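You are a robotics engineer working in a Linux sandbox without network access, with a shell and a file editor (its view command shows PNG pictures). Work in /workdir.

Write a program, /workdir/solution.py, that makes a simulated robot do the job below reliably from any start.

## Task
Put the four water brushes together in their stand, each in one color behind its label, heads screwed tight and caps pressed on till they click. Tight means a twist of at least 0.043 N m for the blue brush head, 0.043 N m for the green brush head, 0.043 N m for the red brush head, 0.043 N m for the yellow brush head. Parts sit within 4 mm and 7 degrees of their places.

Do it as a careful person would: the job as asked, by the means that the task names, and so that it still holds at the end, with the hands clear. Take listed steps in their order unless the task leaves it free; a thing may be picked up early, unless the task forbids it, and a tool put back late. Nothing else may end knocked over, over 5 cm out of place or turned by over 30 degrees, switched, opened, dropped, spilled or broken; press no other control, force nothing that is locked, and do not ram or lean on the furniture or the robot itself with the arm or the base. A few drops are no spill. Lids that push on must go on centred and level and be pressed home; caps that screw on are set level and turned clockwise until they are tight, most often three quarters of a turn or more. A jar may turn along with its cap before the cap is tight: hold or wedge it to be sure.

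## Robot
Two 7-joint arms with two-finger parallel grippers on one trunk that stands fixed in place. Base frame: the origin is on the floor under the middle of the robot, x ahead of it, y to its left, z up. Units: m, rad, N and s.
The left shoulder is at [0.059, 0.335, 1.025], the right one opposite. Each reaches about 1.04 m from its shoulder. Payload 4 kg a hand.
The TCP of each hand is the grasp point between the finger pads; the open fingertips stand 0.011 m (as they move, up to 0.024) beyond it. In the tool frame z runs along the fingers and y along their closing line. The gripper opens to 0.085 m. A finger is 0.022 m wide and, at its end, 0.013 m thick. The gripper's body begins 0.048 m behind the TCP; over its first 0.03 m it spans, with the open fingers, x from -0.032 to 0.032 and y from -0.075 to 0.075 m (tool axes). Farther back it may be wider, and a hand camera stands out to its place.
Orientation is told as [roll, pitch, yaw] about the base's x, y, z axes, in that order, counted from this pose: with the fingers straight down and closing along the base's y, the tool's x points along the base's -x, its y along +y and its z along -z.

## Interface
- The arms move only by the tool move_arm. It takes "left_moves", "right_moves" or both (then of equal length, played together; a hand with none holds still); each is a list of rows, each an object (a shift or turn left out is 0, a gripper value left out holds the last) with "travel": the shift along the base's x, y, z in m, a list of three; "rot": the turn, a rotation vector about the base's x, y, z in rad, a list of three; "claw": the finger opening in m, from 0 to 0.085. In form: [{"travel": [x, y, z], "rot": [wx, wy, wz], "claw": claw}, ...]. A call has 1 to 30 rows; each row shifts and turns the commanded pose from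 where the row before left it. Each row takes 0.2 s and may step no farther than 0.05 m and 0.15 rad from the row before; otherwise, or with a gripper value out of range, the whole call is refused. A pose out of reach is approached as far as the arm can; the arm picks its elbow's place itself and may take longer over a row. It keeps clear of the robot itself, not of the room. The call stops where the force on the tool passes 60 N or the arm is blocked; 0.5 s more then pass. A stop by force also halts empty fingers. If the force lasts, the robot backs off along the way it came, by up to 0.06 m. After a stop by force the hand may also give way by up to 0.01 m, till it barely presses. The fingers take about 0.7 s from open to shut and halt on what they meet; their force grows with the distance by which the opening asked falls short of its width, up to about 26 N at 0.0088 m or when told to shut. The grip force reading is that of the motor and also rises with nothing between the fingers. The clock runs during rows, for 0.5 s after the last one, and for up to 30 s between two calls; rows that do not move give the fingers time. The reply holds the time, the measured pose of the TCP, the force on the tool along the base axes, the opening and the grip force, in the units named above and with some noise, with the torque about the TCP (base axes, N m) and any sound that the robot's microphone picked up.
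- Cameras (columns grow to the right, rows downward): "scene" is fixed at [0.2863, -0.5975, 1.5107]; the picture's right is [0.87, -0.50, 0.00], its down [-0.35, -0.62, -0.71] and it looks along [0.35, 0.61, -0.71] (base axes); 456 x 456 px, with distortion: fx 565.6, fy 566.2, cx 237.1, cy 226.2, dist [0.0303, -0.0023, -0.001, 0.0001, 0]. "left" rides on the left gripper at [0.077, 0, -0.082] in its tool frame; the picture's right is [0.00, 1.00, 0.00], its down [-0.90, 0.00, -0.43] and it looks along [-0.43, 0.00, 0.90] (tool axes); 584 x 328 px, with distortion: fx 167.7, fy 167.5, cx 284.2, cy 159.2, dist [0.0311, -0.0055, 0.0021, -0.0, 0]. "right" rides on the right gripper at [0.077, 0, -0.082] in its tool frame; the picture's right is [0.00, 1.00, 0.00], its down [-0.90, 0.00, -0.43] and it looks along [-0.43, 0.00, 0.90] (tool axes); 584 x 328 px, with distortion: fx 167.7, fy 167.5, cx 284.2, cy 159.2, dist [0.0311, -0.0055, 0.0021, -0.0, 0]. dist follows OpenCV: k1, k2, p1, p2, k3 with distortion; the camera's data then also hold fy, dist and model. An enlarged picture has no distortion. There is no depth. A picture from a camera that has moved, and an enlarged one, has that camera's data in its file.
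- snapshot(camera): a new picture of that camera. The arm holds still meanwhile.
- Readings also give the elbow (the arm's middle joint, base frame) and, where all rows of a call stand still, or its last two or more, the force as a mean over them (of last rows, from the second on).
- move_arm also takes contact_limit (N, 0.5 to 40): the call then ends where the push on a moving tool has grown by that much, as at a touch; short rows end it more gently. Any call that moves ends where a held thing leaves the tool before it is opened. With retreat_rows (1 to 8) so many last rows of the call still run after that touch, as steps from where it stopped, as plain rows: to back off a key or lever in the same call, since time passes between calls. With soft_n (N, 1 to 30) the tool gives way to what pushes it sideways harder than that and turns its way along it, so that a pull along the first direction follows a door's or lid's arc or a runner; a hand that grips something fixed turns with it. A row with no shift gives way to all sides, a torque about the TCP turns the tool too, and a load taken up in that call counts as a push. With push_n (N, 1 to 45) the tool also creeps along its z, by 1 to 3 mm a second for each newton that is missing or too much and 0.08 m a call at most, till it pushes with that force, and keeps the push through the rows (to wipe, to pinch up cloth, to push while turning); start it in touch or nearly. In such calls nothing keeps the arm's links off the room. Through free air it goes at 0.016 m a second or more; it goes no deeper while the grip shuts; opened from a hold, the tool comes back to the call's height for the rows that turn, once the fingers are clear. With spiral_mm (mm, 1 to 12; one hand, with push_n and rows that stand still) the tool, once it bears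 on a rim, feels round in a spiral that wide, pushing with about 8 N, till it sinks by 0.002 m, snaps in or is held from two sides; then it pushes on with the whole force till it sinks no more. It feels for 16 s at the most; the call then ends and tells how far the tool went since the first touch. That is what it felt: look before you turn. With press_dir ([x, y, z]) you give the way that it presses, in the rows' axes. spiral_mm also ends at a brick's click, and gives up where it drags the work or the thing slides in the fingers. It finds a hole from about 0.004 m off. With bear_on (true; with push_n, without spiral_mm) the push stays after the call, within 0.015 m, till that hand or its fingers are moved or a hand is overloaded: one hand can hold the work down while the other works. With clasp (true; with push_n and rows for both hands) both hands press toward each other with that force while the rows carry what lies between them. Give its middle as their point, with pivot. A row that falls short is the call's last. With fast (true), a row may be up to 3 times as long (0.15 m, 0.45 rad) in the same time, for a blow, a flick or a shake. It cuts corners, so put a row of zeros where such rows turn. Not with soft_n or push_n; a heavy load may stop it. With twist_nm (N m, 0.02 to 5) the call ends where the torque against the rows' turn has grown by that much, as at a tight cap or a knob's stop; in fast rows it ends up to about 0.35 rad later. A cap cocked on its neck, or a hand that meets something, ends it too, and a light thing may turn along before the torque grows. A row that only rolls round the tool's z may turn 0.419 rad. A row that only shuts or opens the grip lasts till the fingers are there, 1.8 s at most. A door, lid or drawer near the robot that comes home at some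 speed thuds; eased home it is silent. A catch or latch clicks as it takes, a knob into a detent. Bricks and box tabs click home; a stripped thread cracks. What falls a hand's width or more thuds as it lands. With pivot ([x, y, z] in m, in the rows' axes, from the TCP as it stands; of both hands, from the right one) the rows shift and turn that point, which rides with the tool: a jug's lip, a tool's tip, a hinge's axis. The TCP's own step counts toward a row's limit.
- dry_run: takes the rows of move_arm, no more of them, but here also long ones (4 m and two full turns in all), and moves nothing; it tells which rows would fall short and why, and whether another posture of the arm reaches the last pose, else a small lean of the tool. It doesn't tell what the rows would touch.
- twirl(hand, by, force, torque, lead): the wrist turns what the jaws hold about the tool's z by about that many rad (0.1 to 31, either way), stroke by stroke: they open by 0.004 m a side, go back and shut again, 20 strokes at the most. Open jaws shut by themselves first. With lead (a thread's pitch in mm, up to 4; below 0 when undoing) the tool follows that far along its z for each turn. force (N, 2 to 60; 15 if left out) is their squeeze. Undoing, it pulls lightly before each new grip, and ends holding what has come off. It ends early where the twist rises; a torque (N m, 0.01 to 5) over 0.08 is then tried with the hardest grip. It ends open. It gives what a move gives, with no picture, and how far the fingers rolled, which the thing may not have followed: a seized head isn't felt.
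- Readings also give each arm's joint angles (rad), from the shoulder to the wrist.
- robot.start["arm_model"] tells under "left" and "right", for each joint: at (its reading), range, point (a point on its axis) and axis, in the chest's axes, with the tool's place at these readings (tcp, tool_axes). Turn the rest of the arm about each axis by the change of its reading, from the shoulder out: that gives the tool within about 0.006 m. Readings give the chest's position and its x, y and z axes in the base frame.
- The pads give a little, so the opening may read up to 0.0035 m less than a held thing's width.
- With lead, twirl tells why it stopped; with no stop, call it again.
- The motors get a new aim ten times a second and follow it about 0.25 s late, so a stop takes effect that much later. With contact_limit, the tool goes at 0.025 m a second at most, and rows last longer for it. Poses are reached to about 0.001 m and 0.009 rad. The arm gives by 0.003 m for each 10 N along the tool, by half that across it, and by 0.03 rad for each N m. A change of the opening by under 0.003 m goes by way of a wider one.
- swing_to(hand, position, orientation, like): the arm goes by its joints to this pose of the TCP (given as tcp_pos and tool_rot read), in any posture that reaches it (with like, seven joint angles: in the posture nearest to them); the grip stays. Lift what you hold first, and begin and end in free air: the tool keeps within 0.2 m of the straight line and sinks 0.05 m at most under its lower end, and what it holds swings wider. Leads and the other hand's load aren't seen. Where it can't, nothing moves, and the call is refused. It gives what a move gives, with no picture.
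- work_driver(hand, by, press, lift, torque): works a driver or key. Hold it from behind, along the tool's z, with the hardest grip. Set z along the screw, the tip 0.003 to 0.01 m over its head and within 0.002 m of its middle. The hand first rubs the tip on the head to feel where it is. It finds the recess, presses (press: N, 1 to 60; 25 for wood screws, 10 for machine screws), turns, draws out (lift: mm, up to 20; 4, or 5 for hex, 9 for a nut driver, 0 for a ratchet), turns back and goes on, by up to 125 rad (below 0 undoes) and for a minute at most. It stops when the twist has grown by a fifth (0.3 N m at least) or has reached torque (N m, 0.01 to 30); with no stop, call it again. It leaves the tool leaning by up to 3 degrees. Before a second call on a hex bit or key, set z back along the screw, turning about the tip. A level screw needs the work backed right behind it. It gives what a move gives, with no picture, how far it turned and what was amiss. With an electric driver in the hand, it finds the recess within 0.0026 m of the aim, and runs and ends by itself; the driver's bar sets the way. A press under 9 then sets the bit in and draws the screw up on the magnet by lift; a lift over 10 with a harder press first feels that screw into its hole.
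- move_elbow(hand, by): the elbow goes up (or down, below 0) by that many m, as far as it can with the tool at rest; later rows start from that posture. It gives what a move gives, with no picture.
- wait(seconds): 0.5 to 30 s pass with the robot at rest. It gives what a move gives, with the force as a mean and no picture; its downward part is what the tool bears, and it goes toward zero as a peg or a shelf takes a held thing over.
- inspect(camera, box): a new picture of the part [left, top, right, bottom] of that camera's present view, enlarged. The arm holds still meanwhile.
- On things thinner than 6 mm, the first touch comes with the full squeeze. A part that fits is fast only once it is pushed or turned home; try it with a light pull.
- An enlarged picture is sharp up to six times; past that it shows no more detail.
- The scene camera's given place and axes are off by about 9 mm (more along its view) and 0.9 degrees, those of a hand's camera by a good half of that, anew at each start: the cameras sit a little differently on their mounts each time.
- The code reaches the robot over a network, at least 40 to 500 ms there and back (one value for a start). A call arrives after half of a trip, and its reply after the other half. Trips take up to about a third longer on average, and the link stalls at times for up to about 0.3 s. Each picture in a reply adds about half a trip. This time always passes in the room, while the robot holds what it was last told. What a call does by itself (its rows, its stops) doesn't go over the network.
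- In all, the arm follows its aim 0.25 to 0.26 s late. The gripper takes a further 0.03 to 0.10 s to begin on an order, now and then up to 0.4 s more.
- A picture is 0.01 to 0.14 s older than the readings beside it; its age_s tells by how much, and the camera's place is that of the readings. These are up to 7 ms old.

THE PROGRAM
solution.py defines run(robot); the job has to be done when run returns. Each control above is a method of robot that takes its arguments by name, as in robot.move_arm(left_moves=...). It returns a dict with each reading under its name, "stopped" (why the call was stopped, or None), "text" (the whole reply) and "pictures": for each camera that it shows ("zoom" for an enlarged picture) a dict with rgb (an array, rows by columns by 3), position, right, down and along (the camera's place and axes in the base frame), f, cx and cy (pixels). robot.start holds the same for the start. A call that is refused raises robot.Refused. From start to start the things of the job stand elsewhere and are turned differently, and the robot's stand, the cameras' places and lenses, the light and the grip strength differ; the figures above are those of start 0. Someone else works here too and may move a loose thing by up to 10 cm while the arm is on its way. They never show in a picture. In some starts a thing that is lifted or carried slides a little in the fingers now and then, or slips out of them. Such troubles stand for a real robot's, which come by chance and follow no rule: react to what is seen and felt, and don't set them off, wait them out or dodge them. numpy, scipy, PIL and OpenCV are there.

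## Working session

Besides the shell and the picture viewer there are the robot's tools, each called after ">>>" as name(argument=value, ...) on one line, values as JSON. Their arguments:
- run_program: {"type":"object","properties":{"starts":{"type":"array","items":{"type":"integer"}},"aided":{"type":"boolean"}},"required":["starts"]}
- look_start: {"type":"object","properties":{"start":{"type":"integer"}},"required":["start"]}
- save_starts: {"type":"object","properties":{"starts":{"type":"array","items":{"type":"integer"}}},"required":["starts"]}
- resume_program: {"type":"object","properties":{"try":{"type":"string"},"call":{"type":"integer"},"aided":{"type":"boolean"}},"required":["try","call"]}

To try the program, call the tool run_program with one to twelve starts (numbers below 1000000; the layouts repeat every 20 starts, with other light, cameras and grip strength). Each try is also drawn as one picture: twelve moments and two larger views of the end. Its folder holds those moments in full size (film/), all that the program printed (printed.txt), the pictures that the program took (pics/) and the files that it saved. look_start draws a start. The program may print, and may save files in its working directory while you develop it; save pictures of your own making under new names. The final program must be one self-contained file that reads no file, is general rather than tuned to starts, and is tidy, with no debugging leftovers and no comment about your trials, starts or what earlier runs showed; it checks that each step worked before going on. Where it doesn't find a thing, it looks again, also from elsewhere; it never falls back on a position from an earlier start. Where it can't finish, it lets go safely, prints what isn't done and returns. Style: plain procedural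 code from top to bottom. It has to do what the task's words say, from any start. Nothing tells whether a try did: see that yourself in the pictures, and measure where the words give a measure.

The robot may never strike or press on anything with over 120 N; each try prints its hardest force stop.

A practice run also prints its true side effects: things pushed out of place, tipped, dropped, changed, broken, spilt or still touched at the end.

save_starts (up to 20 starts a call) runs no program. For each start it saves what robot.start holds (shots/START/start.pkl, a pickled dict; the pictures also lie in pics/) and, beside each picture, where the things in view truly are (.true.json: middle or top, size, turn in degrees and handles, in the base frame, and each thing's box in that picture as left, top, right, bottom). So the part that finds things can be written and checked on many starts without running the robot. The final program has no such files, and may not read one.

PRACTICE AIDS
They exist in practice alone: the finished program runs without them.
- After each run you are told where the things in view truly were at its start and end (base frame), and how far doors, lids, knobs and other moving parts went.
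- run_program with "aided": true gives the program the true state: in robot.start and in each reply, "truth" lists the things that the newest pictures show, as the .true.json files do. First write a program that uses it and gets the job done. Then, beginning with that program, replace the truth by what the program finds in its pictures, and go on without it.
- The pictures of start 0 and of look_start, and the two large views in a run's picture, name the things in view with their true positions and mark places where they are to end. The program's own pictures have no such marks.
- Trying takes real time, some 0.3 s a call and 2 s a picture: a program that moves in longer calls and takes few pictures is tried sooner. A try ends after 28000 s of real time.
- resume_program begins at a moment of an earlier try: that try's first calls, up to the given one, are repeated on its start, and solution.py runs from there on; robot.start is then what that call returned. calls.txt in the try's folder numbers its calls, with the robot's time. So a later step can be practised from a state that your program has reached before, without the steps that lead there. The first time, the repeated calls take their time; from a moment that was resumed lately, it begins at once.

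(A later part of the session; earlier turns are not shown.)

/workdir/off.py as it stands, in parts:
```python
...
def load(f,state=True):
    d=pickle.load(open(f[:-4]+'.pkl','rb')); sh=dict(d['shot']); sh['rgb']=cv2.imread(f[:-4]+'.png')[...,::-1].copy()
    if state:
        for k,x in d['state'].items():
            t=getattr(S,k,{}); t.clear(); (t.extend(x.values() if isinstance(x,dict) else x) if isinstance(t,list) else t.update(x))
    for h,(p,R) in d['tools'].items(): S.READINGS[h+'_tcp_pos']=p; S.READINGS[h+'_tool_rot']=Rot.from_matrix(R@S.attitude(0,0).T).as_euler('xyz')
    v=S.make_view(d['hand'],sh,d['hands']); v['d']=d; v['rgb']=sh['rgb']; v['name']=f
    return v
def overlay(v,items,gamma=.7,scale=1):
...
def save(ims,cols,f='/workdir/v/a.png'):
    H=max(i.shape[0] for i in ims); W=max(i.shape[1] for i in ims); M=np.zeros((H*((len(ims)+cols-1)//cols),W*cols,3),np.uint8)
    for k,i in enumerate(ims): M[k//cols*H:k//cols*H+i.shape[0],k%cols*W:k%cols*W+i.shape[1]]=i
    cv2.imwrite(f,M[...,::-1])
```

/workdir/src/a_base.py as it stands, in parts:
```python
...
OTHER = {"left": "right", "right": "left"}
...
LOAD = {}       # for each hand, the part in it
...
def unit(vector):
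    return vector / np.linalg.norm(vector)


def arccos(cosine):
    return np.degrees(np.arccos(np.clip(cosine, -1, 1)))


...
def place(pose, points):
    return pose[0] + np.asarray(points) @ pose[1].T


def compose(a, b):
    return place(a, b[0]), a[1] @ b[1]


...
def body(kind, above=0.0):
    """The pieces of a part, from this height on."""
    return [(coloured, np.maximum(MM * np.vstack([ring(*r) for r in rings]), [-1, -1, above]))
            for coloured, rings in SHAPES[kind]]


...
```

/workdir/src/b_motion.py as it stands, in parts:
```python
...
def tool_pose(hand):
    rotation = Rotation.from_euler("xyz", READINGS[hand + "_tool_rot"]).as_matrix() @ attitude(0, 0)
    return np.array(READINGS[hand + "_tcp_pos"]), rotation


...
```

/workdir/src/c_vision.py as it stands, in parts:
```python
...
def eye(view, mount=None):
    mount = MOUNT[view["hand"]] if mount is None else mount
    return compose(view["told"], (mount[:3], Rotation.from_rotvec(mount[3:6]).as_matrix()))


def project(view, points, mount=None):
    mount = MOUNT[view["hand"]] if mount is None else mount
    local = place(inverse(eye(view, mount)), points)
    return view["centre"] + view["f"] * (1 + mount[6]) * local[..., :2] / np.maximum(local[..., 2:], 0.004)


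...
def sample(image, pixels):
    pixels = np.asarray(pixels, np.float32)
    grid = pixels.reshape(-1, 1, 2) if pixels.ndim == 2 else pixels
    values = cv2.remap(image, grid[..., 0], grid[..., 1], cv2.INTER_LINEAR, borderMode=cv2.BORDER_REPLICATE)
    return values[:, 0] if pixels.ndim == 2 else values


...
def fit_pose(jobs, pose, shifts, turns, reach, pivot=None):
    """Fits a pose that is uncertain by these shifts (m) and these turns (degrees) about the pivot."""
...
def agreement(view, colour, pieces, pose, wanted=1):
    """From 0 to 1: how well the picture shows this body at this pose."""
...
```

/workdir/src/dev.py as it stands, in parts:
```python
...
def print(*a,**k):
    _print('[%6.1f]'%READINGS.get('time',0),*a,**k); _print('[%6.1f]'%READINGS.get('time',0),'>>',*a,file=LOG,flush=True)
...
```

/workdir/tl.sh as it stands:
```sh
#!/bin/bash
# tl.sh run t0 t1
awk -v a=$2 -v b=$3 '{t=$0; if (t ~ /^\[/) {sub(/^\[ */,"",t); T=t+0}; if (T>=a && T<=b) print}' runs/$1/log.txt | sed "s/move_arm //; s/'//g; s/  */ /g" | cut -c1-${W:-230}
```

```bash
cd /workdir; F='wait \[\| inspect \[\|swing_to\|travel\]\|VIEW'; W=250 ./tl.sh 018_start8 300 395 | grep -v "$F" | sed 's/ j \[[^]]*\]//' | cut -c1-210; echo; W=250 ./tl.sh 018_start10 1205 1265 | grep -v "$F" | sed 's/ j \[[^]]*\]//'| cut -c1-210
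```

```text
[ 300.9] # spot_parts (0.6s) r 0.080
 barrel red mid [770.7, 383.3, 774.4] axis [0.03, 1.0, 0.0] floor 8.0 score 0.78 true ([0.763, 0.373, 0.782], [0.776, 0.789], 90, -2.0)
[ 303.6] # spot_parts (0.7s) r 0.020
 barrel red mid [770.5, 370.5, 774.4] axis [-0.03, -1.0, 0.0] floor 8.0 score 0.89 true ([0.763, 0.373, 0.782], [0.776, 0.789], 90, -2.0)
[ 303.6] # choose_grip (0.0s) (left, [767.1, 355.7, 794.9], 68, tilt, 35, peg, 0.0, room, 44.5)
[ 306.1] 133 [hover_over, set_opening] left 1 {} p [0.7406 0.4281 0.8874] yaw 30 tilt 30 F [0.2, -0.1, -0.2] M [0.02, 0.01, -0.01] w 0.0328 
[ 312.5] # still_there (0.0s) (True, share 0.67, agree 0.01, fit 0.85, [-7.5, 3.0, 8.0], angle 40)
[ 316.4] 138 [fetch, close_on] left 6 {contact_limit: 4} p [0.7671 0.3557 0.8075] yaw 68 tilt 35 F [0.5, 0.1, 0.0] M [0.0, 0.02, 0.03] w 0.0328 STOP stopped in row 6 (left hand): the force on the tool changed b
[ 317.5] 139 [let_go, set_opening] left 1 {} p [0.767 0.3557 0.8078] yaw 68 tilt 35 F [-0.4, 0.3, -0.1] M [-0.01, -0.02, 0.03] w 0.0328 
[ 319.0] 140 [close_on, let_go] left 3 {} p [0.7663 0.3558 0.8619] yaw 69 tilt 35 F [-0.3, 0.5, 1.1] M [0.02, -0.03, -0.05] w 0.0328 
[ 319.0] >> red barrel: the fingers did not get hold of it
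[ 319.0] === MOUNT barrel red 1
[ 326.9] # fit_stand (0.3s) (True, [0.88], [675.1, 1.7, 802.0], -91.53, [0.674, 0.001, 0.781], -92.0)
[ 326.9] # locate (0.2s) (cap, red, 1, rel, [0.0, 0.0, 0.0], lean, [0.0, 0.0], score 0.00)
[ 326.9] # locate (0.2s) (head, red, 1, rel, [0.0, 0.0, 0.0], lean, [0.0, 0.0], score 0.00)
[ 326.9] # locate (0.2s) (barrel, red, 1, rel, [-0.5, -0.3, -6.4], lean, [-0.3, 0.4], score 0.00)
[ 333.9] # spot_parts (0.6s) r 0.080
 barrel red mid [763.1, 373.1, 782.4] axis [-0.03, -1.0, 0.0] floor 8.0 score 0.74 true ([0.763, 0.373, 0.782], [0.776, 0.789], 90, -2.0)
[ 336.5] # spot_parts (0.6s) r 0.020
 barrel red mid [763.3, 373.3, 782.4] axis [-0.03, -1.0, 0.0] floor 8.0 score 0.82 true ([0.763, 0.373, 0.782], [0.776, 0.789], 90, -2.0)
[ 336.5] # choose_grip (0.0s) (left, [762.7, 357.9, 794.9], 88, tilt, 35, peg, 0.0, room, 21.3)
[ 338.9] 151 [hover_over, set_opening] left 1 {} p [0.7749 0.3627 0.899 ] yaw 45 tilt 40 F [0.2, -0.9, 0.2] M [0.03, -0.02, 0.03] w 0.0328 
[ 346.2] # still_there (0.0s) (True, share 0.95, agree 0.92, fit 0.94, [-0.1, -0.0, 0.0], angle 34)
[ 350.1] 157 [fetch, close_on] left 6 {contact_limit: 4} p [0.7631 0.3584 0.7948] yaw 88 tilt 35 F [0.6, -0.2, -0.2] M [0.02, -0.01, -0.01] w 0.0328 
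[ 351.4] 158 [close_on, set_opening] left 1 {} p [0.7628 0.3582 0.7949] yaw 88 tilt 35 F [-0.2, -0.4, -1.1] M [0.02, 0.03, 0.02] w 0.0179 
[ 353.1] 159 [mount, fetch] left 4 {} p [0.7632 0.3577 0.8252] yaw 88 tilt 35 F [0.3, -0.5, -0.8] M [0.0, 0.02, 0.02] w 0.0179 
[ 375.9] # fit_stand (0.3s) (True, [0.45, 0.9], [673.9, 1.4, 802.0], -91.44, [0.674, 0.001, 0.781], -92.0)
[ 375.9] # measure_grip barrel red shift [0.5, -0.1, -1.8] turn -4.2 score 0.38 bottom [679.9, -27.5, 818.3] true ([0.681, -0.028, 0.863], [0.818, 0.908], 0, 88.0)
[ 378.5] 168 [mount, aim] left 2 {contact_limit: 4} p [ 0.6644 -0.0295 0.8624] yaw -182 tilt -59 F [1.1, -0.6, 0.0] M [0.0, -0.02, 0.01] w 0.0179 
[ 379.6] 169 [aim, settle] left 1 {} p [ 0.6649 -0.0281 0.8627] yaw -182 tilt -59 F [0.0, 0.3, -0.3] M [-0.03, -0.05, 0.01] w 0.0179 
[ 379.6] # aim (1.2s) (mouth, [680.1, -28.8, 802.0], bottom-mouth, [0.4, 0.4, 2.7], yaws, 178, 178)
[ 381.3] 170 [mount, enter] left 7 {contact_limit: 4} p [ 0.6653 -0.029 0.8574] yaw -182 tilt -59 F [1.0, -0.2, 0.4] M [-0.01, 0.0, -0.01] w 0.0179 STOP stopped in row 4 (left hand): the force on the tool chang
[ 384.2] 171 [enter, press] left 10 {push_n: 4} p [ 0.6646 -0.0287 0.8417] yaw -182 tilt -59 F [-1.2, -0.3, 2.4] M [0.0, 0.06, 0.01] w 0.0179 
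[ 384.2] # press (0.0s) [0.1, -0.3, 11.8]
[ 384.2] # enter (0.0s) [0.1, -0.3, -18.3]
[ 386.5] 172 [press_home, press] left 7 {push_n: 5} p [ 0.6649 -0.0288 0.8404] yaw -182 tilt -59 F [-1.7, 0.5, 4.6] M [0.02, 0.15, -0.03] w 0.0179 
[ 386.5] # press (0.0s) [0.4, -0.4, 10.5]
[ 388.3] 173 [let_go, set_opening] left 1 {} p [ 0.665 -0.0288 0.8401] yaw -182 tilt -59 F [0.3, 0.6, -0.1] M [0.0, -0.03, -0.01] w 0.0327 
[ 389.8] 174 [mount, let_go] left 3 {} p [ 0.6649 -0.0284 0.8914] yaw -182 tilt -59 F [0.2, 0.5, 0.1] M [-0.02, -0.04, -0.02] w 0.0327 
[ 389.8] >> red barrel: it does not go home
[ 389.8] === MOUNT barrel red 2

[1211.3] # fit_stand (0.5s) (True, [0.91, 0.91], [594.5, -13.2, 802.1], -88.09, [0.594, -0.013, 0.781], -88.0)
[1211.3] # measure_grip cap blue shift [0.7, 0.3, -1.2] turn 10.8 score 0.69 bottom [597.6, 76.4, 923.7] true ([0.598, 0.077, 0.943], [0.922, 0.965], 0, 26.0)
[1211.3] # locate (0.4s) (head, blue, 2, rel, [-0.2, 0.5, 0.2], lean, [-0.2, -0.2], score 0.63)
[1214.9] 593 [mount, aim] right 2 {contact_limit: 4} p [0.5992 0.0693 0.9493] yaw -268 tilt 19 F [-0.2, -0.1, 0.2] M [0.02, 0.02, 0.0] w 0.0136 
[1216.6] 594 [aim, settle] right 1 {} p [0.6005 0.0677 0.9511] yaw -268 tilt 19 F [0.3, -0.1, 0.2] M [-0.01, -0.02, 0.03] w 0.0136 
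[1217.5] 595 [aim, settle] right 1 {} p [0.5988 0.0693 0.9508] yaw -268 tilt 19 F [0.2, -0.2, 1.0] M [0.07, 0.01, 0.01] w 0.0136 
[1218.5] 596 [aim, settle] right 1 {} p [0.5999 0.0679 0.9495] yaw -268 tilt 19 F [0.2, -1.1, -0.3] M [0.0, 0.01, -0.02] w 0.0136 
[1219.4] 597 [aim, settle] right 1 {} p [0.5997 0.0681 0.9498] yaw -268 tilt 19 F [-0.2, 0.4, -0.2] M [-0.01, 0.01, -0.04] w 0.0136 
[1219.4] # aim (2.6s) (mouth, [598.8, 77.1, 908.3], bottom-mouth, [0.2, -0.3, 1.8], yaws, 92, 92)
[1221.8] 598 [mount, enter] right 8 {contact_limit: 4} p [0.5999 0.0672 0.9214] yaw -268 tilt 19 F [0.0, -0.7, 0.3] M [0.0, 0.0, -0.02] w 0.0136 
[1221.8] # enter (0.0s) [0.4, -1.2, -26.6]
[1223.9] 599 [press_home, press] right 7 {push_n: 7} p [0.6003 0.0679 0.9175] yaw -268 tilt 19 F [0.6, -0.9, 7.3] M [-0.01, 0.05, -0.01] w 0.0136 
[1223.9] # press (0.0s) [1.2, -0.3, 1.7]
[1226.1] 600 [press_home, press] right 7 {push_n: 12} p [0.6014 0.068 0.9172] yaw -268 tilt 19 F [0.5, -0.5, 10.5] M [0.03, 0.0, 0.03] w 0.0136 
[1226.1] # press (0.0s) [2.6, -0.1, 1.5]
[1228.2] 601 [press_home, press] right 7 {push_n: 18} p [0.6023 0.068 0.917 ] yaw -268 tilt 19 F [0.6, -0.7, 17.5] M [0.02, 0.04, -0.01] w 0.0136 
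[1228.2] # press (0.0s) [3.7, 0.2, 1.3]
[1230.2] 602 [let_go, set_opening] right 1 {} p [0.6024 0.0679 0.9181] yaw -268 tilt 19 F [0.3, -1.0, 0.0] M [0.01, 0.01, 0.0] w 0.0285 
[1231.5] 603 [mount, let_go] right 3 {} p [0.5993 0.0675 0.9583] yaw -268 tilt 19 F [0.7, 0.0, -0.2] M [-0.01, 0.08, 0.04] w 0.0285 
[1231.5] >> blue cap: it does not go home
[1231.5] === MOUNT cap blue 1
[1241.5] # fit_stand (0.3s) (True, [0.92], [593.5, -12.6, 802.1], -88.21, [0.594, -0.013, 0.781], -88.0)
[1241.5] # locate (0.3s) (cap, blue, 1, rel, [-0.3, -0.8, 1.7], lean, [-0.4, -0.2], score 0.78)
[1258.4] # fit_stand (0.4s) (True, [0.89, 0.66], [593.6, -12.9, 802.1], -88.28, [0.594, -0.013, 0.781], -88.0)
[1258.4] # locate (0.6s) (cap, blue, 2, rel, [-0.1, 1.1, 0.1], lean, [0.7, -0.2], score 0.72)
[1261.0] 614 [hover_over, set_opening] left 1 {} p [0.5072 0.1128 1.0287] yaw 0 tilt 50 F [-0.8, 0.0, 0.2] M [0.01, -0.02, -0.02] w 0.0287 
```

```bash
cd /workdir; grep -B3 "measure_grip cap.*turn \(9\|10\)\|measure_grip barrel.*turn -4\|measure_grip head.*turn [358]\." runs/018_start*/log.txt | grep "VIEW\|measure" | cut -c1-220
```

```text
runs/018_start10/log.txt-[1211.3]    VIEW v070_aim_left skew [0.8, -0.2, -0.1]
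runs/018_start10/log.txt:[1211.3]    # measure_grip cap blue shift [0.7, 0.3, -1.2] turn 10.8 score 0.69 bottom [597.6, 76.4, 923.7] true ([0.598, 0.077, 0.943], [0.922, 0.965], 0, 26.0)
runs/018_start11/log.txt-[1171.5]    VIEW v070_aim_left skew [-1.4, -0.2, -0.7]
runs/018_start11/log.txt:[1171.5]    # measure_grip head yellow shift [-0.6, 0.4, 0.5] turn 8.6 score 0.74 bottom [670.3, -92.4, 876.2] true ([0.669, -0.092, 0.904], [0.877, 0.93], 2, 157.0)
runs/018_start13/log.txt-[ 651.4]    VIEW v049_aim_left skew [-1.7, -0.2, 1.4]
runs/018_start13/log.txt:[ 651.4]    # measure_grip head blue shift [-0.9, -0.3, 3.0] turn 3.4 score 0.50 bottom [574.0, 91.9, 873.2] true ([0.581, 0.08, 0.895], [0.869, 0.922], 31, -14.0)
runs/018_start2/log.txt-[ 711.2]    VIEW v052_aim_left skew [-1.1, 0.7, -0.4]
runs/018_start2/log.txt:[ 711.2]    # measure_grip head green shift [0.8, -0.2, 0.2] turn 5.1 score 0.85 bottom [564.4, 70.0, 876.3] true ([0.565, 0.07, 0.902], [0.876, 0.928], 1, 107.0)
runs/018_start2/log.txt-[1160.4]    VIEW v070_aim_left skew [-1.0, 0.2, -0.6]
runs/018_start2/log.txt:[1160.4]    # measure_grip cap blue shift [3.2, 0.3, -0.6] turn 9.4 score 0.87 bottom [568.1, 126.4, 922.5] true ([0.569, 0.129, 0.943], [0.922, 0.964], 0, -169.0)
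runs/018_start2/log.txt-[1165.0]    VIEW v071_aim_left skew [-1.0, 0.2, -0.5]
runs/018_start2/log.txt:[1165.0]    # measure_grip cap blue shift [1.5, 0.1, -1.7] turn 9.1 score 0.71 bottom [568.3, 127.8, 923.1] true ([0.569, 0.129, 0.943], [0.921, 0.965], 9, -170.0)
runs/018_start8/log.txt-[ 375.9]    VIEW v034_aim_right skew [-0.4, 0.9, -0.4]
runs/018_start8/log.txt:[ 375.9]    # measure_grip barrel red shift [0.5, -0.1, -1.8] turn -4.2 score 0.38 bottom [679.9, -27.5, 818.3] true ([0.681, -0.028, 0.863], [0.818, 0.908], 0, 88.0)
```

```bash
cd /workdir; cat > e.py <<'E'
from off import *
ims=[]
for f in ('018_start10/v070_aim_left','018_start11/v070_aim_left','018_start2/v070_aim_left','018_start8/v034_aim_right'):
    v=load('runs/'+f+'.png'); h=S.OTHER[v['hand']]; part=S.LOAD[h]; tool=S.tool_pose(h); pcs=S.body(part['kind']); c=part['colour']
    p0=S.compose(tool,part['grip'])
    p=S.fit_pose([(v,c,pcs)],p0,(tool[1]*[3,.2,3]).T*S.MM,6*tool[1][:,1],5*S.MM,S.place(tool,.015*S.UP))
    sight=S.unit(p0[0]-S.eye(v)[0]); print(S.agreement(v,c,pcs,p0),S.agreement(v,c,pcs,p),'angle to jaw axis',S.arccos(abs(sight@tool[1][:,1])))
    im=overlay(v,[(pcs,p,(255,255,255)),(pcs,p0,(255,0,255))],scale=3)
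    q=S.project(v,p0[0])*3; x,y=int(np.clip(q[0]-240,0,im.shape[1]-480)),int(np.clip(q[1]-250,0,im.shape[0]-600)); ims.append(im[y:y+600,x:x+480])
save(ims,4)
E
python e.py
```

```text
0.6963122 0.69335127 angle to jaw axis 74.5846952655286
0.48378575 0.7409392 angle to jaw axis 63.04557953289729
0.746893 0.87160504 angle to jaw axis 77.8172116319078
0.16948183 0.3829416 angle to jaw axis 21.66246060346968
```

View /workdir/v/a.png

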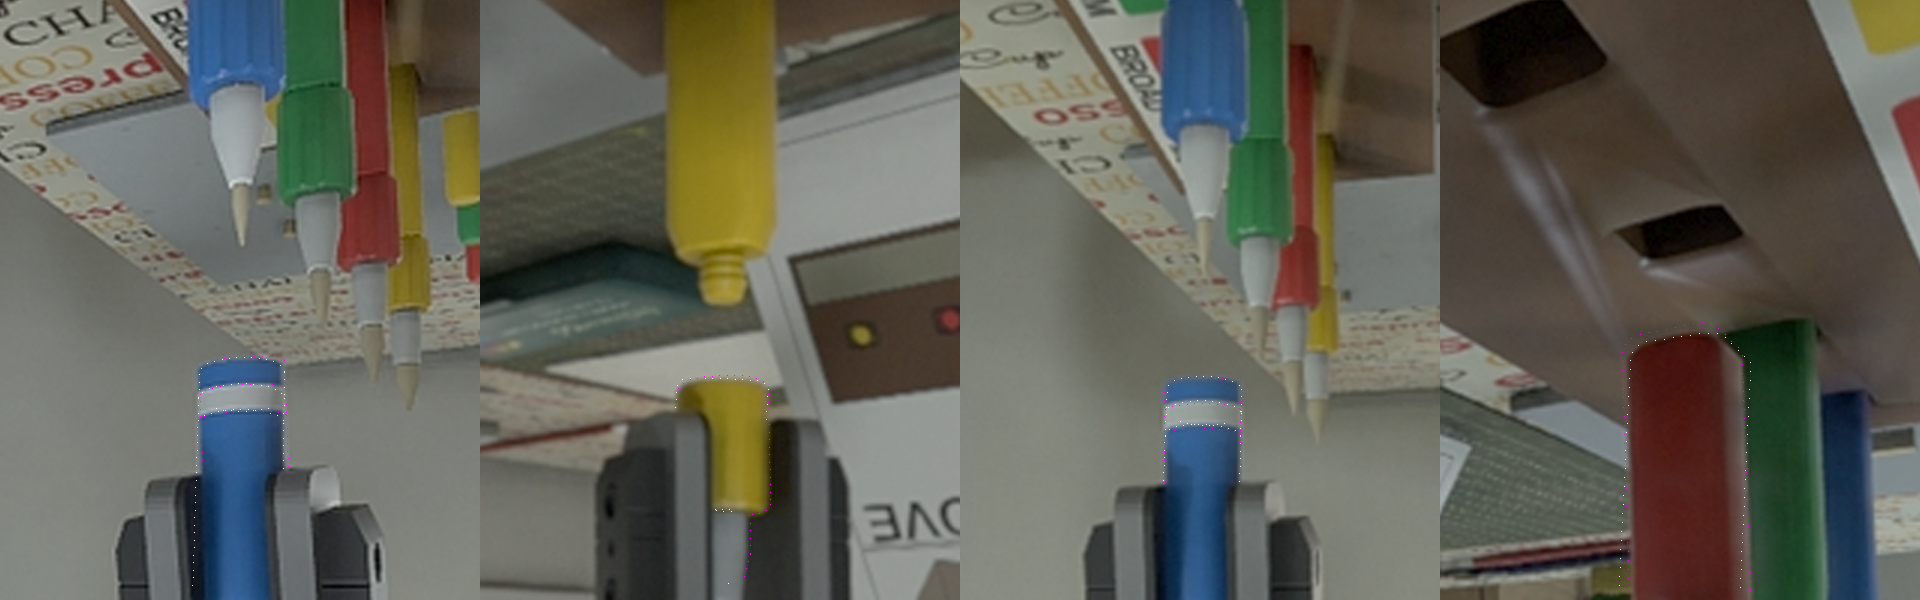

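```bash
cd /workdir; python - <<'E'
import pickle,glob,numpy as np
for r in sorted(glob.glob('runs/01[458]_*')):
    fs=sorted(glob.glob(r+'/v*.pkl')); last={}
    for f in fs:
        try: d=pickle.load(open(f,'rb'))
        except Exception as e: break
        load=[(p['colour'],p['kind']) for p in d['state']['LOAD'].values() if p]
        for n,t in d['truth'].items():
            c=np.array(t['centre'])
            if n in last and np.linalg.norm(c-last[n])>0.006 and c[2]<0.80 and last[n][2]<0.80: print(r,f[-28:],'%.0f'%d['time'],n,last[n],c,t['tilt'],t['yaw'])
            last[n]=c
E
```

```text
runs/018_start14 14/v037_check_stack_left.pkl 402 yellow brush barrel [0.556 0.383 0.782] [0.847 0.415 0.768] 90 -170.0
runs/018_start6 6/v086_check_stack_right.pkl 1243 red brush cap [ 0.57  -0.379  0.789] [ 0.579 -0.331  0.775] 90 -11.0
```

```bash
cd /workdir; cat mock.py | cut -c1-260
```

```text
"""usage: mock.py START [slip=P] [move=P] [slide=P] [seed=N] : runs solution.py (dev build) on a crude kinematic mock"""
import sys,os,json,glob,pickle,time,importlib.util,numpy as np,cv2,itertools
cv2.setNumThreads(1)
from scipy.spatial.transform import Rotation as Rot
start=int(sys.argv[1]); OPT=dict(slip=0,move=0,slide=0,seed=0,stand=0); OPT.update({a.split('=')[0]:float(a.split('=')[1]) for a in sys.argv[2:]})
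out=f'/workdir/runs/m{start}'; os.makedirs(out,exist_ok=True); os.chdir(out)
for f in glob.glob('v*'): os.remove(f)
os.environ['MOCK']='1'
sys.path.insert(0,'/workdir'); import solution as S
rng=np.random.default_rng(int(OPT['seed'])*100+start); UP=S.UP; MM=.001
RGB=dict(blue=(30,90,190),green=(35,140,60),red=(180,30,25),yellow=(200,170,20))
def box(lo,hi): return np.array(list(itertools.product(*zip(lo,hi))))
class Mock:
    class Refused(Exception): pass
    def __init__(m):
        m.start=pickle.load(open(f'/workdir/shots/{start%20}/start.pkl','rb')); m.t=0; T={}
        for f in glob.glob(f'/workdir/shots/{start%20}/pics/*.true.json'):
            for t in json.load(open(f))['things']: T[t['name']]=t
        st=T['water brush stand']; m.stand=(np.array([*st['centre'][:2],.8021]),S.turn(UP,st['yaw']))
        m.slots=dict(zip(S.COLOURS,S.SLOTS)); m.boards=[np.array([*T[n]['centre'][:2],.768]) for n in('brush barrel board','brush head board')]
        m.parts={}
        for k in S.KINDS:
            for i,c in enumerate(S.COLOURS):
                t=T.get(f'{c} brush {k}')
                if k=='barrel':
                    xy=t['centre'][:2] if t else m.boards[0][:2]+[(-.081,.027,-.027,.081)[i],(-.05,-.05,.06,.06)[i]]
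                    R=S.turn(S.AHEAD,90); p=np.array([*xy,.7825])-.045*R[:,2]
                    while any(np.linalg.norm(q['pose'][0]-p)<.03 for q in m.parts.values()): p=p+[.035,0,0]
                elif t and t['tilt']>45: R=S.turn(UP,t['yaw'])@S.turn(S.AHEAD,90); p=np.array([*t['centre'][:2],.768+S.WIDTH[k]/2])-S.LENGTH[k]/2*R[:,2]
                else: R=np.eye(3); p=np.array([*(t['centre'][:2] if t else m.boards[1][:2]+[.0,-.09+.06*i]),.768])
                m.parts[k,c]=dict(kind=k,colour=c,pose=(p,R),hand=None,seat=None,turns=0,home=False,moved=False)
        m.tool={h:(np.array(m.start[h+'_tcp_pos']),S.attitude(0,0)) for h in S.SIDE}; m.width=dict.fromkeys(S.SIDE,.085); m.heard=''; m.torque=0; m.warned=set(); m.standmoved=False
        m.mount={h:np.r_[rng.normal(0,.003,3),rng.normal(0,.005,3)] for h in S.SIDE}
    def note(m,*a): S.log('   !! MOCK',*a)
    def warn(m,key,*a):
        if key not in m.warned: m.warned.add(key); m.note('COLLISION',key,*a); print('COLLISION',round(m.t),key,*a)
    def socket(m,c,h): return S.place(m.stand,[m.slots[c],S.HOLE_Y,h-S.MOUTH['barrel']])
    def floor(m,p):
        l=S.place(S.inverse(m.stand),p)
        if abs(l[0])<.125 and abs(l[1])<.05: return .8021
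        return .768 if any(abs(p[0]-b[0])<.1175 and abs(p[1]-b[1])<.14 for b in m.boards) else .76
    def held(m,h): return next((q for q in m.parts.values() if q['hand']==h),None)
    def reply(m,stopped=None):
        r=dict(stopped=stopped,text=m.heard,time=m.t); m.heard=''
        for h in S.SIDE:
            p,R=m.tool[h]; q=m.held(h); tq=0
            if q and q['kind']=='head' and q['seat'] is not None: tq=max(0,q['turns']-1090)*.02
            r.update({h+'_tcp_pos':p.tolist(),h+'_tool_rot':Rot.from_matrix(R@S.attitude(0,0).T).as_euler('xyz').tolist(),h+'_width':m.width[h],h+'_wrist_force':[0,0,0],h+'_mean force':[0,0,0],h+'_wrist_torque':[0,0,round(tq+rng.normal(0,.02),2)],h+'_joint ang
        r['truth']=[dict(name=f"{q['colour']} brush {q['kind']}",centre=S.place(q['pose'],S.LENGTH[q['kind']]/2*UP).round(4).tolist(),foot_top_z=0,tilt=round(S.arccos(q['pose'][1][2,2])),yaw=0) for q in m.parts.values()]+[dict(name='water brush stand',centre=m
        return r
    def drop(m,q,spread):
        k=q['kind']; q['hand']=None
        for _ in range(100):
            c=S.place(q['pose'],S.LENGTH[k]/2*UP)+[*rng.normal(0,spread+_*.001,2),0]; R=S.turn(UP,rng.uniform(0,360))@S.turn(S.AHEAD,90)
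            fl={m.floor(c+s*.55*S.LENGTH[k]*R[:,2]) for s in(-1,0,1)}
            c[2]=max(fl)+(.0065 if k=='barrel' else S.WIDTH[k]/2); pose=(c-S.LENGTH[k]/2*R[:,2],R); B=S.part_balls(k,pose)
            O=np.vstack([S.part_balls(o['kind'],o['pose']) for o in m.parts.values() if o is not q])
            if len(fl)==1 and max(fl)<.8 and np.linalg.norm(B[:,None,:3]-O[:,:3],axis=2).min()>.018: break
        q['pose']=pose; m.note('dropped',k,q['colour'],c.round(3)); print('  dropped',round(m.t),k,q['colour'],c.round(3))
    def goto(m,h,pose,force=0):
        """one small step; returns a stop reason"""
        q=m.held(h); stop=None; j=S.posture(h,pose)
        if m.t>10 and not((j>S.JOINT_LOW-8)&(j<S.JOINT_HIGH+8)).all(): m.warn((h,'reach',int(m.t//20)),j.round())
        if q:
            new=S.compose(pose,q['grip']); k=q['kind']; c=q['colour']; lv=S.KINDS.index(k)
            if q['seat'] is None:
                mo=m.socket(c,S.MOUTH[k]); off=np.linalg.norm((new[0]-mo)[:2]); ready=lv==0 or m.parts[S.KINDS[lv-1],c]['seat'] is not None
                if ready and off<.006 and new[0][2]<mo[2] and new[1][2,2]>.9:
                    if off<(.003 if force==8 else .001): q['seat']=0; m.note('entered',k,c,'off',round(off*1e3,2),'lean',round(S.arccos(new[1][2,2]),1))
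                    else: pose=S.shifted(pose,(mo[2]-new[0][2])*UP); stop='touch'; m.note('on rim',k,c,round(off*1e3,2))
                else:
                    low=S.place(new,S.body(k)[0][1]); gap=low[:,2].min()-m.floor(low[low[:,2].argmin()])
                    if gap<-.0005: pose=S.shifted(pose,-(gap+.0004)*UP); stop='touch'
            if q['seat'] is not None:
                if k=='head': q['turns']=max(0,q['turns']-np.degrees(S.rotvec(pose[1]@m.tool[h][1].T)[2]))
                if k=='cap' and force>=4 and not q['home'] and new[0][2]<m.socket(c,S.SEAT[k]+.003)[2]: q['home']=True; m.heard='heard: snap'
                low=m.socket(c,{'barrel':0,'head':S.SEAT[k]+.0056*max(0,1-q['turns']/1090),'cap':S.SEAT[k]+.0025*(not q['home'])}[k])[2]
                if new[0][2]<low: pose=S.shifted(pose,(low-new[0][2])*UP); stop='touch'
                if new[0][2]>m.socket(c,S.MOUTH[k])[2] and q['turns']<20: q['seat']=None
                if k=='head' and q['turns']>1093: q['home']=True; stop='twist' if S.rotvec(pose[1]@m.tool[h][1].T)[2]<0 else None
            q['pose']=S.compose(pose,q['grip'])
            if q['seat'] is not None: q['pose']=(np.array([*m.socket(c,0)[:2],q['pose'][0][2]]),m.stand[1])
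            elif q['pose'][0][2]>.8:
                d=np.linalg.norm(pose[0]-m.tool[h][0])
                if rng.random()<OPT['slip']*d/.4: m.drop(q,.03); m.width[h]=0.; stop='lost'
                elif rng.random()<OPT['slide']*d/.4:
                    piv=.015*UP; R=S.turn(S.ACROSS,rng.normal(0,5)); q['grip']=(piv+R@(q['grip'][0]-piv)+[rng.normal(0,.002),0,rng.normal(0,.002)],R@q['grip'][1]); m.note('slid'); print('  slid',round(m.t))
        m.tool[h]=pose; boxes=S.hand_boxes(m.width[h])
        for o in m.parts.values():
            if o is q: continue
            d=np.linalg.norm(o['pose'][0]-pose[0])
            if d<.12 and o['seat'] is None and not o['hand'] and not o['moved'] and not q:
                o['moved']=True
                if rng.random()<OPT['move']:
                    for _ in range(50):
                        new=S.shifted(o['pose'],rng.uniform(.02,.1)*S.direction(rng.uniform(0,360))); B=S.part_balls(o['kind'],new)
                        O=np.vstack([S.part_balls(x['kind'],x['pose']) for x in m.parts.values() if x is not o])
                        if all(m.floor(b)==.768 for b in B[:,:3]) and np.linalg.norm(B[:,None,:3]-O[:,:3],axis=2).min()>.03:
                            o['pose']=S.shifted(new,-.008*UP*(o['kind']=='barrel' and new[0][2]>.78)); m.note('moved',o['kind'],o['colour']); print('  moved',round(m.t),o['kind'],o['colour']); break
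            if d<.3:
                B=S.part_balls(o['kind'],o['pose']); room=S.clearance(pose,boxes,B)
                if room<-.003: m.warn((h,o['kind'],o['colour']),round(room*1e3,1)); stop=stop or 'hit'
                if q and q['seat'] is None and (o['colour']!=q['colour'] or o['seat'] is None):
                    A=S.part_balls(q['kind'],q['pose'])
                    if (np.linalg.norm(A[:,None,:3]-B[:,:3],axis=2)-A[:,None,3]-B[:,3]).min()<-.003: m.warn((q['kind'],q['colour'],o['kind'],o['colour']))
        if S.clearance(pose,boxes,S.arm_balls(S.OTHER[h],m.tool[S.OTHER[h]]))<0: m.warn(('hands',int(m.t//20)))
        pts=S.place(pose,np.vstack([box(*b) for b in boxes]))
        for p in pts[pts[:,2]<.8021]:
            if p[2]<m.floor(p)-.001: m.warn((h,'floor',int(m.t//20)),p.round(3)); stop=stop or 'hit'
        if OPT['stand'] and not m.standmoved and m.t>OPT['stand'] and not any(x['hand'] and x['seat'] is not None for x in m.parts.values()) and all(np.linalg.norm(t[0]-m.stand[0])>.15 for t in m.tool.values()):
            m.standmoved=True; d=np.array([-.07,.01,0]); m.stand=S.shifted(m.stand,d); print('  stand moved',round(m.t))
            for o in m.parts.values():
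                if o['seat'] is not None: o['pose']=S.shifted(o['pose'],d)
        return stop
    def claw(m,h,w):
        q=m.held(h); m.t+=.7; T=m.tool[h]
        if q and w>m.width[h]:
            q['hand']=None
            if q['seat'] is None:
                low=S.place(q['pose'],S.body(q['kind'])[0][1]); gap=low[:,2].min()-m.floor(q['pose'][0])
                if gap>.012: m.drop(q,.01)
            elif q['kind']=='barrel': q['pose']=(m.socket(q['colour'],0),m.stand[1]); q['home']=True
        elif not q and w<.01:
            for o in m.parts.values():
                L=S.compose(S.inverse(T),o['pose']); pts=S.place(L,np.outer(np.linspace(.001,{'barrel':.08,'head':.022,'cap':.041}[o['kind']],40),UP))
                ins=(abs(pts[:,0])<.011)&(abs(pts[:,1])<m.width[h]/2)&(pts[:,2]>-.014)&(pts[:,2]<.0235)
                if ins.sum()>2 and abs(L[1][1,2])<.6:
                    c=pts[ins].mean(0); ax=L[1][:,2]; R=Rot.align_vectors([S.unit(ax*[1,0,1])],[ax])[0].as_matrix()
                    o['grip']=(c*[1,0,1]+R@(L[0]-c),R@L[1]); o['hand']=h; o['moved']=True; w=S.WIDTH[o['kind']]; m.note('gripped',o['kind'],o['colour'],(c*1e3).round(1)); break
        elif q: w=m.width[h]
        m.width[h]=w
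    def move_arm(m,left_moves=None,right_moves=None,pivot=None,fast=False,contact_limit=None,push_n=None,press_dir=None,twist_nm=None,spiral_mm=None,**kw):
        h='left' if left_moves else 'right'; rows=left_moves or right_moves; stop=None
        if not 1<=len(rows)<=30: raise m.Refused('rows')
        piv=None if pivot is None else np.array(pivot)@m.tool[h][1]
        for r in rows:
            tr=np.array(r.get('travel',[0,0,0.]),float); ro=np.array(r.get('rot',[0,0,0.]),float)
            if np.linalg.norm(tr)>(.15 if fast else .05) or np.linalg.norm(ro)>(.45 if fast else .15): raise m.Refused('row too long')
            if 'claw' in r: m.claw(h,r['claw'])
            if push_n: tr=tr+np.array(press_dir)*(.0032 if not spiral_mm else .01)
            n=int(max(np.linalg.norm(tr)/(.002 if contact_limit or push_n else .01),np.linalg.norm(ro)/(.03 if twist_nm else .2)))+1
            m.t+=max(.2,np.linalg.norm(tr)/.025*bool(contact_limit))
            for _ in range(n):
                p,R=m.tool[h]; R2=Rot.from_rotvec(ro/n).as_matrix()@R; p2=p+tr/n+(0 if piv is None else R@piv-R2@piv)
                s=m.goto(h,(p2,R2),push_n or 0)
                if s=='lost' or s=='twist' and twist_nm or s in('touch','hit') and contact_limit: stop=s; break
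            if stop: break
        m.t+=.7; return m.reply(stop)
    def swing_to(m,hand,position,orientation,like):
        a=S.posture(hand,m.tool[hand]); goal=(np.array(position),Rot.from_euler('xyz',orientation).as_matrix()@S.attitude(0,0)); b=S.posture(hand,goal); stop=None
        for j in np.linspace(a,b,int(abs(b-a).max()/3)+2)[1:]:
            if m.goto(hand,S.pose_at(hand,j))=='lost': stop='lost'; break
        m.t+=1.1+.05*abs(b-a).max(); return m.reply(stop)
    def wait(m,seconds): m.t+=seconds+.2; return m.reply()
    def inspect(m,camera,box):
        lens=m.start['pictures'][camera]; z=584/(box[2]-box[0]); told=S.compose(m.tool[camera],(S.CAMERA_PLACE,S.CAMERA_AXES)); mt=m.mount[camera]
        true=S.compose(told,(mt[:3],Rot.from_rotvec(mt[3:]).as_matrix())); f=lens['f']*z; c=(np.array([lens['cx'],lens['cy']])-box[:2])*z
        im=np.full((328*2,584*2,3),(120,118,105),np.uint8); inv=S.inverse(true)
        def poly(P,col):
            L=S.place(inv,P)
            if L[:,2].max()<.012: return
            if L[:,2].min()<.01:
                A,B=L[L[:,2]>=.01],L[L[:,2]<.01]; L=np.vstack([A]+[a+(b-a)*(a[2]-.01)/(a[2]-b[2]) for a in A[::max(1,len(A)//8)] for b in B[::max(1,len(B)//8)]])
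            px=2*(c+f*L[:,:2]/L[:,2:])+.5
            cv2.fillConvexPoly(im,np.round(cv2.convexHull(np.clip(px,-30000,30000).astype(np.float32))*16).astype(np.int32),col,shift=4)
        for b in m.boards: poly(b+globals()['box']((-.1175,-.14,-.008),(.1175,.14,0)),(105,107,108))
        bx=globals()['box']; poly(S.place(m.stand,bx((-.125,-.05,-.042),(.125,.05,0))),(80,52,35)); poly(S.place(m.stand,bx((-.12,-.046,0),(.12,-.017,0))),(160,160,150))
        for col,s in m.slots.items():
            poly(S.place(m.stand,S.ring(0,*S.LABEL)+[s,S.LABEL_Y,0]),RGB[col]); poly(S.place(m.stand,S.ring(0,.0095,.007,.003)+[s,S.HOLE_Y,0]),(15,10,8))
        L=[]
        for q in m.parts.values():
            above=max(0,.8021-q['pose'][0][2])*(q['seat'] is not None); lv=S.KINDS.index(q['kind'])
            covered=lv<2 and m.parts[S.KINDS[lv+1],q['colour']]['seat'] is not None
            for k,(cl,P) in enumerate(S.body(q['kind'],above)):
                if not(covered and k==1): L.append((S.place(q['pose'],P),tuple(int(x*(1,.85,.95)[lv]) for x in RGB[q['colour']]) if cl else (170,170,165)))
        for h in S.SIDE:
            for b in S.hand_boxes(m.width[h])[:7 if h==camera else None]: L.append((S.place(m.tool[h],bx(*(b+[[.0005]*3,[-.0005]*3]))),(35,35,35)))
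        for P,col in sorted(L,key=lambda x:-np.linalg.norm(x[0].mean(0)-true[0])): poly(P,col)
        im=cv2.GaussianBlur(cv2.resize(im,(584,328),interpolation=cv2.INTER_AREA),(0,0),.6); im=np.clip(im+rng.normal(0,1.5,im.shape),0,255).astype(np.uint8)
        m.t+=.3; return dict(stopped=None,text='',pictures=dict(zoom=dict(rgb=im,position=told[0],right=told[1][:,0],down=told[1][:,1],along=told[1][:,2],f=f,cx=c[0],cy=c[1])))
m=Mock(); t0=time.time()
try: S.run(m)
finally:
    ok=sum(q['seat'] is not None and (q['home'] or q['turns']>1092) for q in m.parts.values())
    print('MOCK',start,'home',ok,'sim %.0f s'%m.t,'cpu %.0f s'%(time.time()-t0),'calls',S.DEV['calls'],'pics',S.DEV['n'])
```

```bash
cd /workdir; python - <<'E'
import glob,json,pickle,numpy as np
for s in range(20):
    T={}
    for f in glob.glob(f'shots/{s}/pics/*.true.json'):
        for t in json.load(open(f))['things']: T[t['name']]=t
    st=np.array(T['water brush stand']['centre']); l=T.get('water brush leaflet')
    print(s,st[:2],T['water brush stand']['yaw'],l and ((np.array(l['centre'])-st).round(3),l['size'],l['yaw'],l['tilt'],l['foot_top_z']))
T={}
for f in glob.glob('runs/018_start14/v*.pkl'): T.update(pickle.load(open(f,'rb'))['truth'])
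for n,t in T.items():
    if 'brush ' not in n or 'board' in n: print(n,t['centre'],t['size'],t['yaw'],t['foot_top_z'])
E
cat > e.py <<'E'
from off import *
v=load(sorted(glob.glob('runs/018_start14/v045*.png'))[0]); T=v['d']['truth']; c=np.array(T['brush barrel board']['centre'])
ims=[]
for f,z in (('runs/018_start14/v045',.776),('runs/018_start14/v050',.776)):
    v=load(glob.glob(f+'*.png')[0])
    X,Y=np.meshgrid(np.linspace(.2,-.2,800),np.linspace(.2,-.2,800),indexing='ij'); P=np.stack([c[0]+X,c[1]+Y,0*X+z],-1)
    im=S.sample((255*(v['rgb']/255.)**.7).astype(np.uint8),S.project(v,P)); im[::100]=255; im[:,::100]=255; ims.append(im)
save(ims,2)
t=pickle.load(open(glob.glob('runs/018_start14/v013*.pkl')[0],'rb'))['truth']
for n in t:
    if n.endswith('barrel'): print(n,(np.array(t[n]['centre'])-c).round(3))
E
python e.py
```

```text
0 [0.628 0.061] 107.0 (array([ 0.244, -0.011,  0.114]), [0.42, 0.193, 0.265], -90.0, 0, [0.762, 1.027])
1 [ 0.625 -0.061] -95.0 (array([0.197, 0.011, 0.114]), [0.42, 0.193, 0.265], -90.0, 0, [0.762, 1.027])
2 [0.556 0.04 ] -93.0 None
3 [0.555 0.009] -83.0 (array([ 0.217, -0.009,  0.114]), [0.42, 0.193, 0.265], -90.0, 0, [0.762, 1.027])
4 [0.567 0.012] -86.0 (array([ 0.255, -0.012,  0.114]), [0.42, 0.193, 0.265], -90.0, 0, [0.762, 1.027])
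5 [ 0.691 -0.005] -79.0 None
6 [ 0.581 -0.06 ] -91.0 (array([0.191, 0.01 , 0.114]), [0.42, 0.193, 0.265], -90.0, 0, [0.762, 1.027])
7 [ 0.466 -0.039] -94.0 (array([ 0.256, -0.011,  0.114]), [0.42, 0.193, 0.265], -90.0, 0, [0.762, 1.027])
8 [0.674 0.001] -92.0 None
9 [0.534 0.044] -76.0 None
10 [ 0.594 -0.013] -88.0 (array([0.228, 0.013, 0.114]), [0.42, 0.193, 0.265], -90.0, 0, [0.762, 1.027])
11 [ 0.683 -0.002] -103.0 None
12 [ 0.56  -0.045] -98.0 (array([ 0.262, -0.005,  0.114]), [0.42, 0.193, 0.265], -90.0, 0, [0.762, 1.027])
13 [0.567 0.002] -89.0 None
14 [0.564 0.009] -91.0 None
15 [ 0.659 -0.004] -90.0 None
16 [ 0.612 -0.057] -87.0 (array([0.21 , 0.007, 0.114]), [0.42, 0.193, 0.265], -90.0, 0, [0.762, 1.027])
17 [0.597 0.098] -76.0 (array([0.225, 0.002, 0.114]), [0.42, 0.193, 0.265], -90.0, 0, [0.762, 1.027])
18 [ 0.559 -0.001] 111.0 None
19 [ 0.513 -0.017] -92.0 None
brush barrel board [0.582, 0.322, 0.768] [0.28, 0.235, 0.016] -91.0 [0.76, 0.776]
brush head board [0.579, -0.29, 0.771] [0.28, 0.235, 0.022] -91.0 [0.76, 0.782]
empty half pan [0.795, -0.485, 0.767] [0.016, 0.019, 0.01] -108.0 [0.762, 0.772]
blue brush barrel [ 0.027 -0.05   0.014]
green brush barrel [-0.081 -0.049  0.014]
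red brush barrel [0.082 0.06  0.014]
yellow brush barrel [-0.026  0.061  0.014]Traceback (most recent call last):
  File "<stdin>", line 11, in <module>
KeyError: 'size'
```

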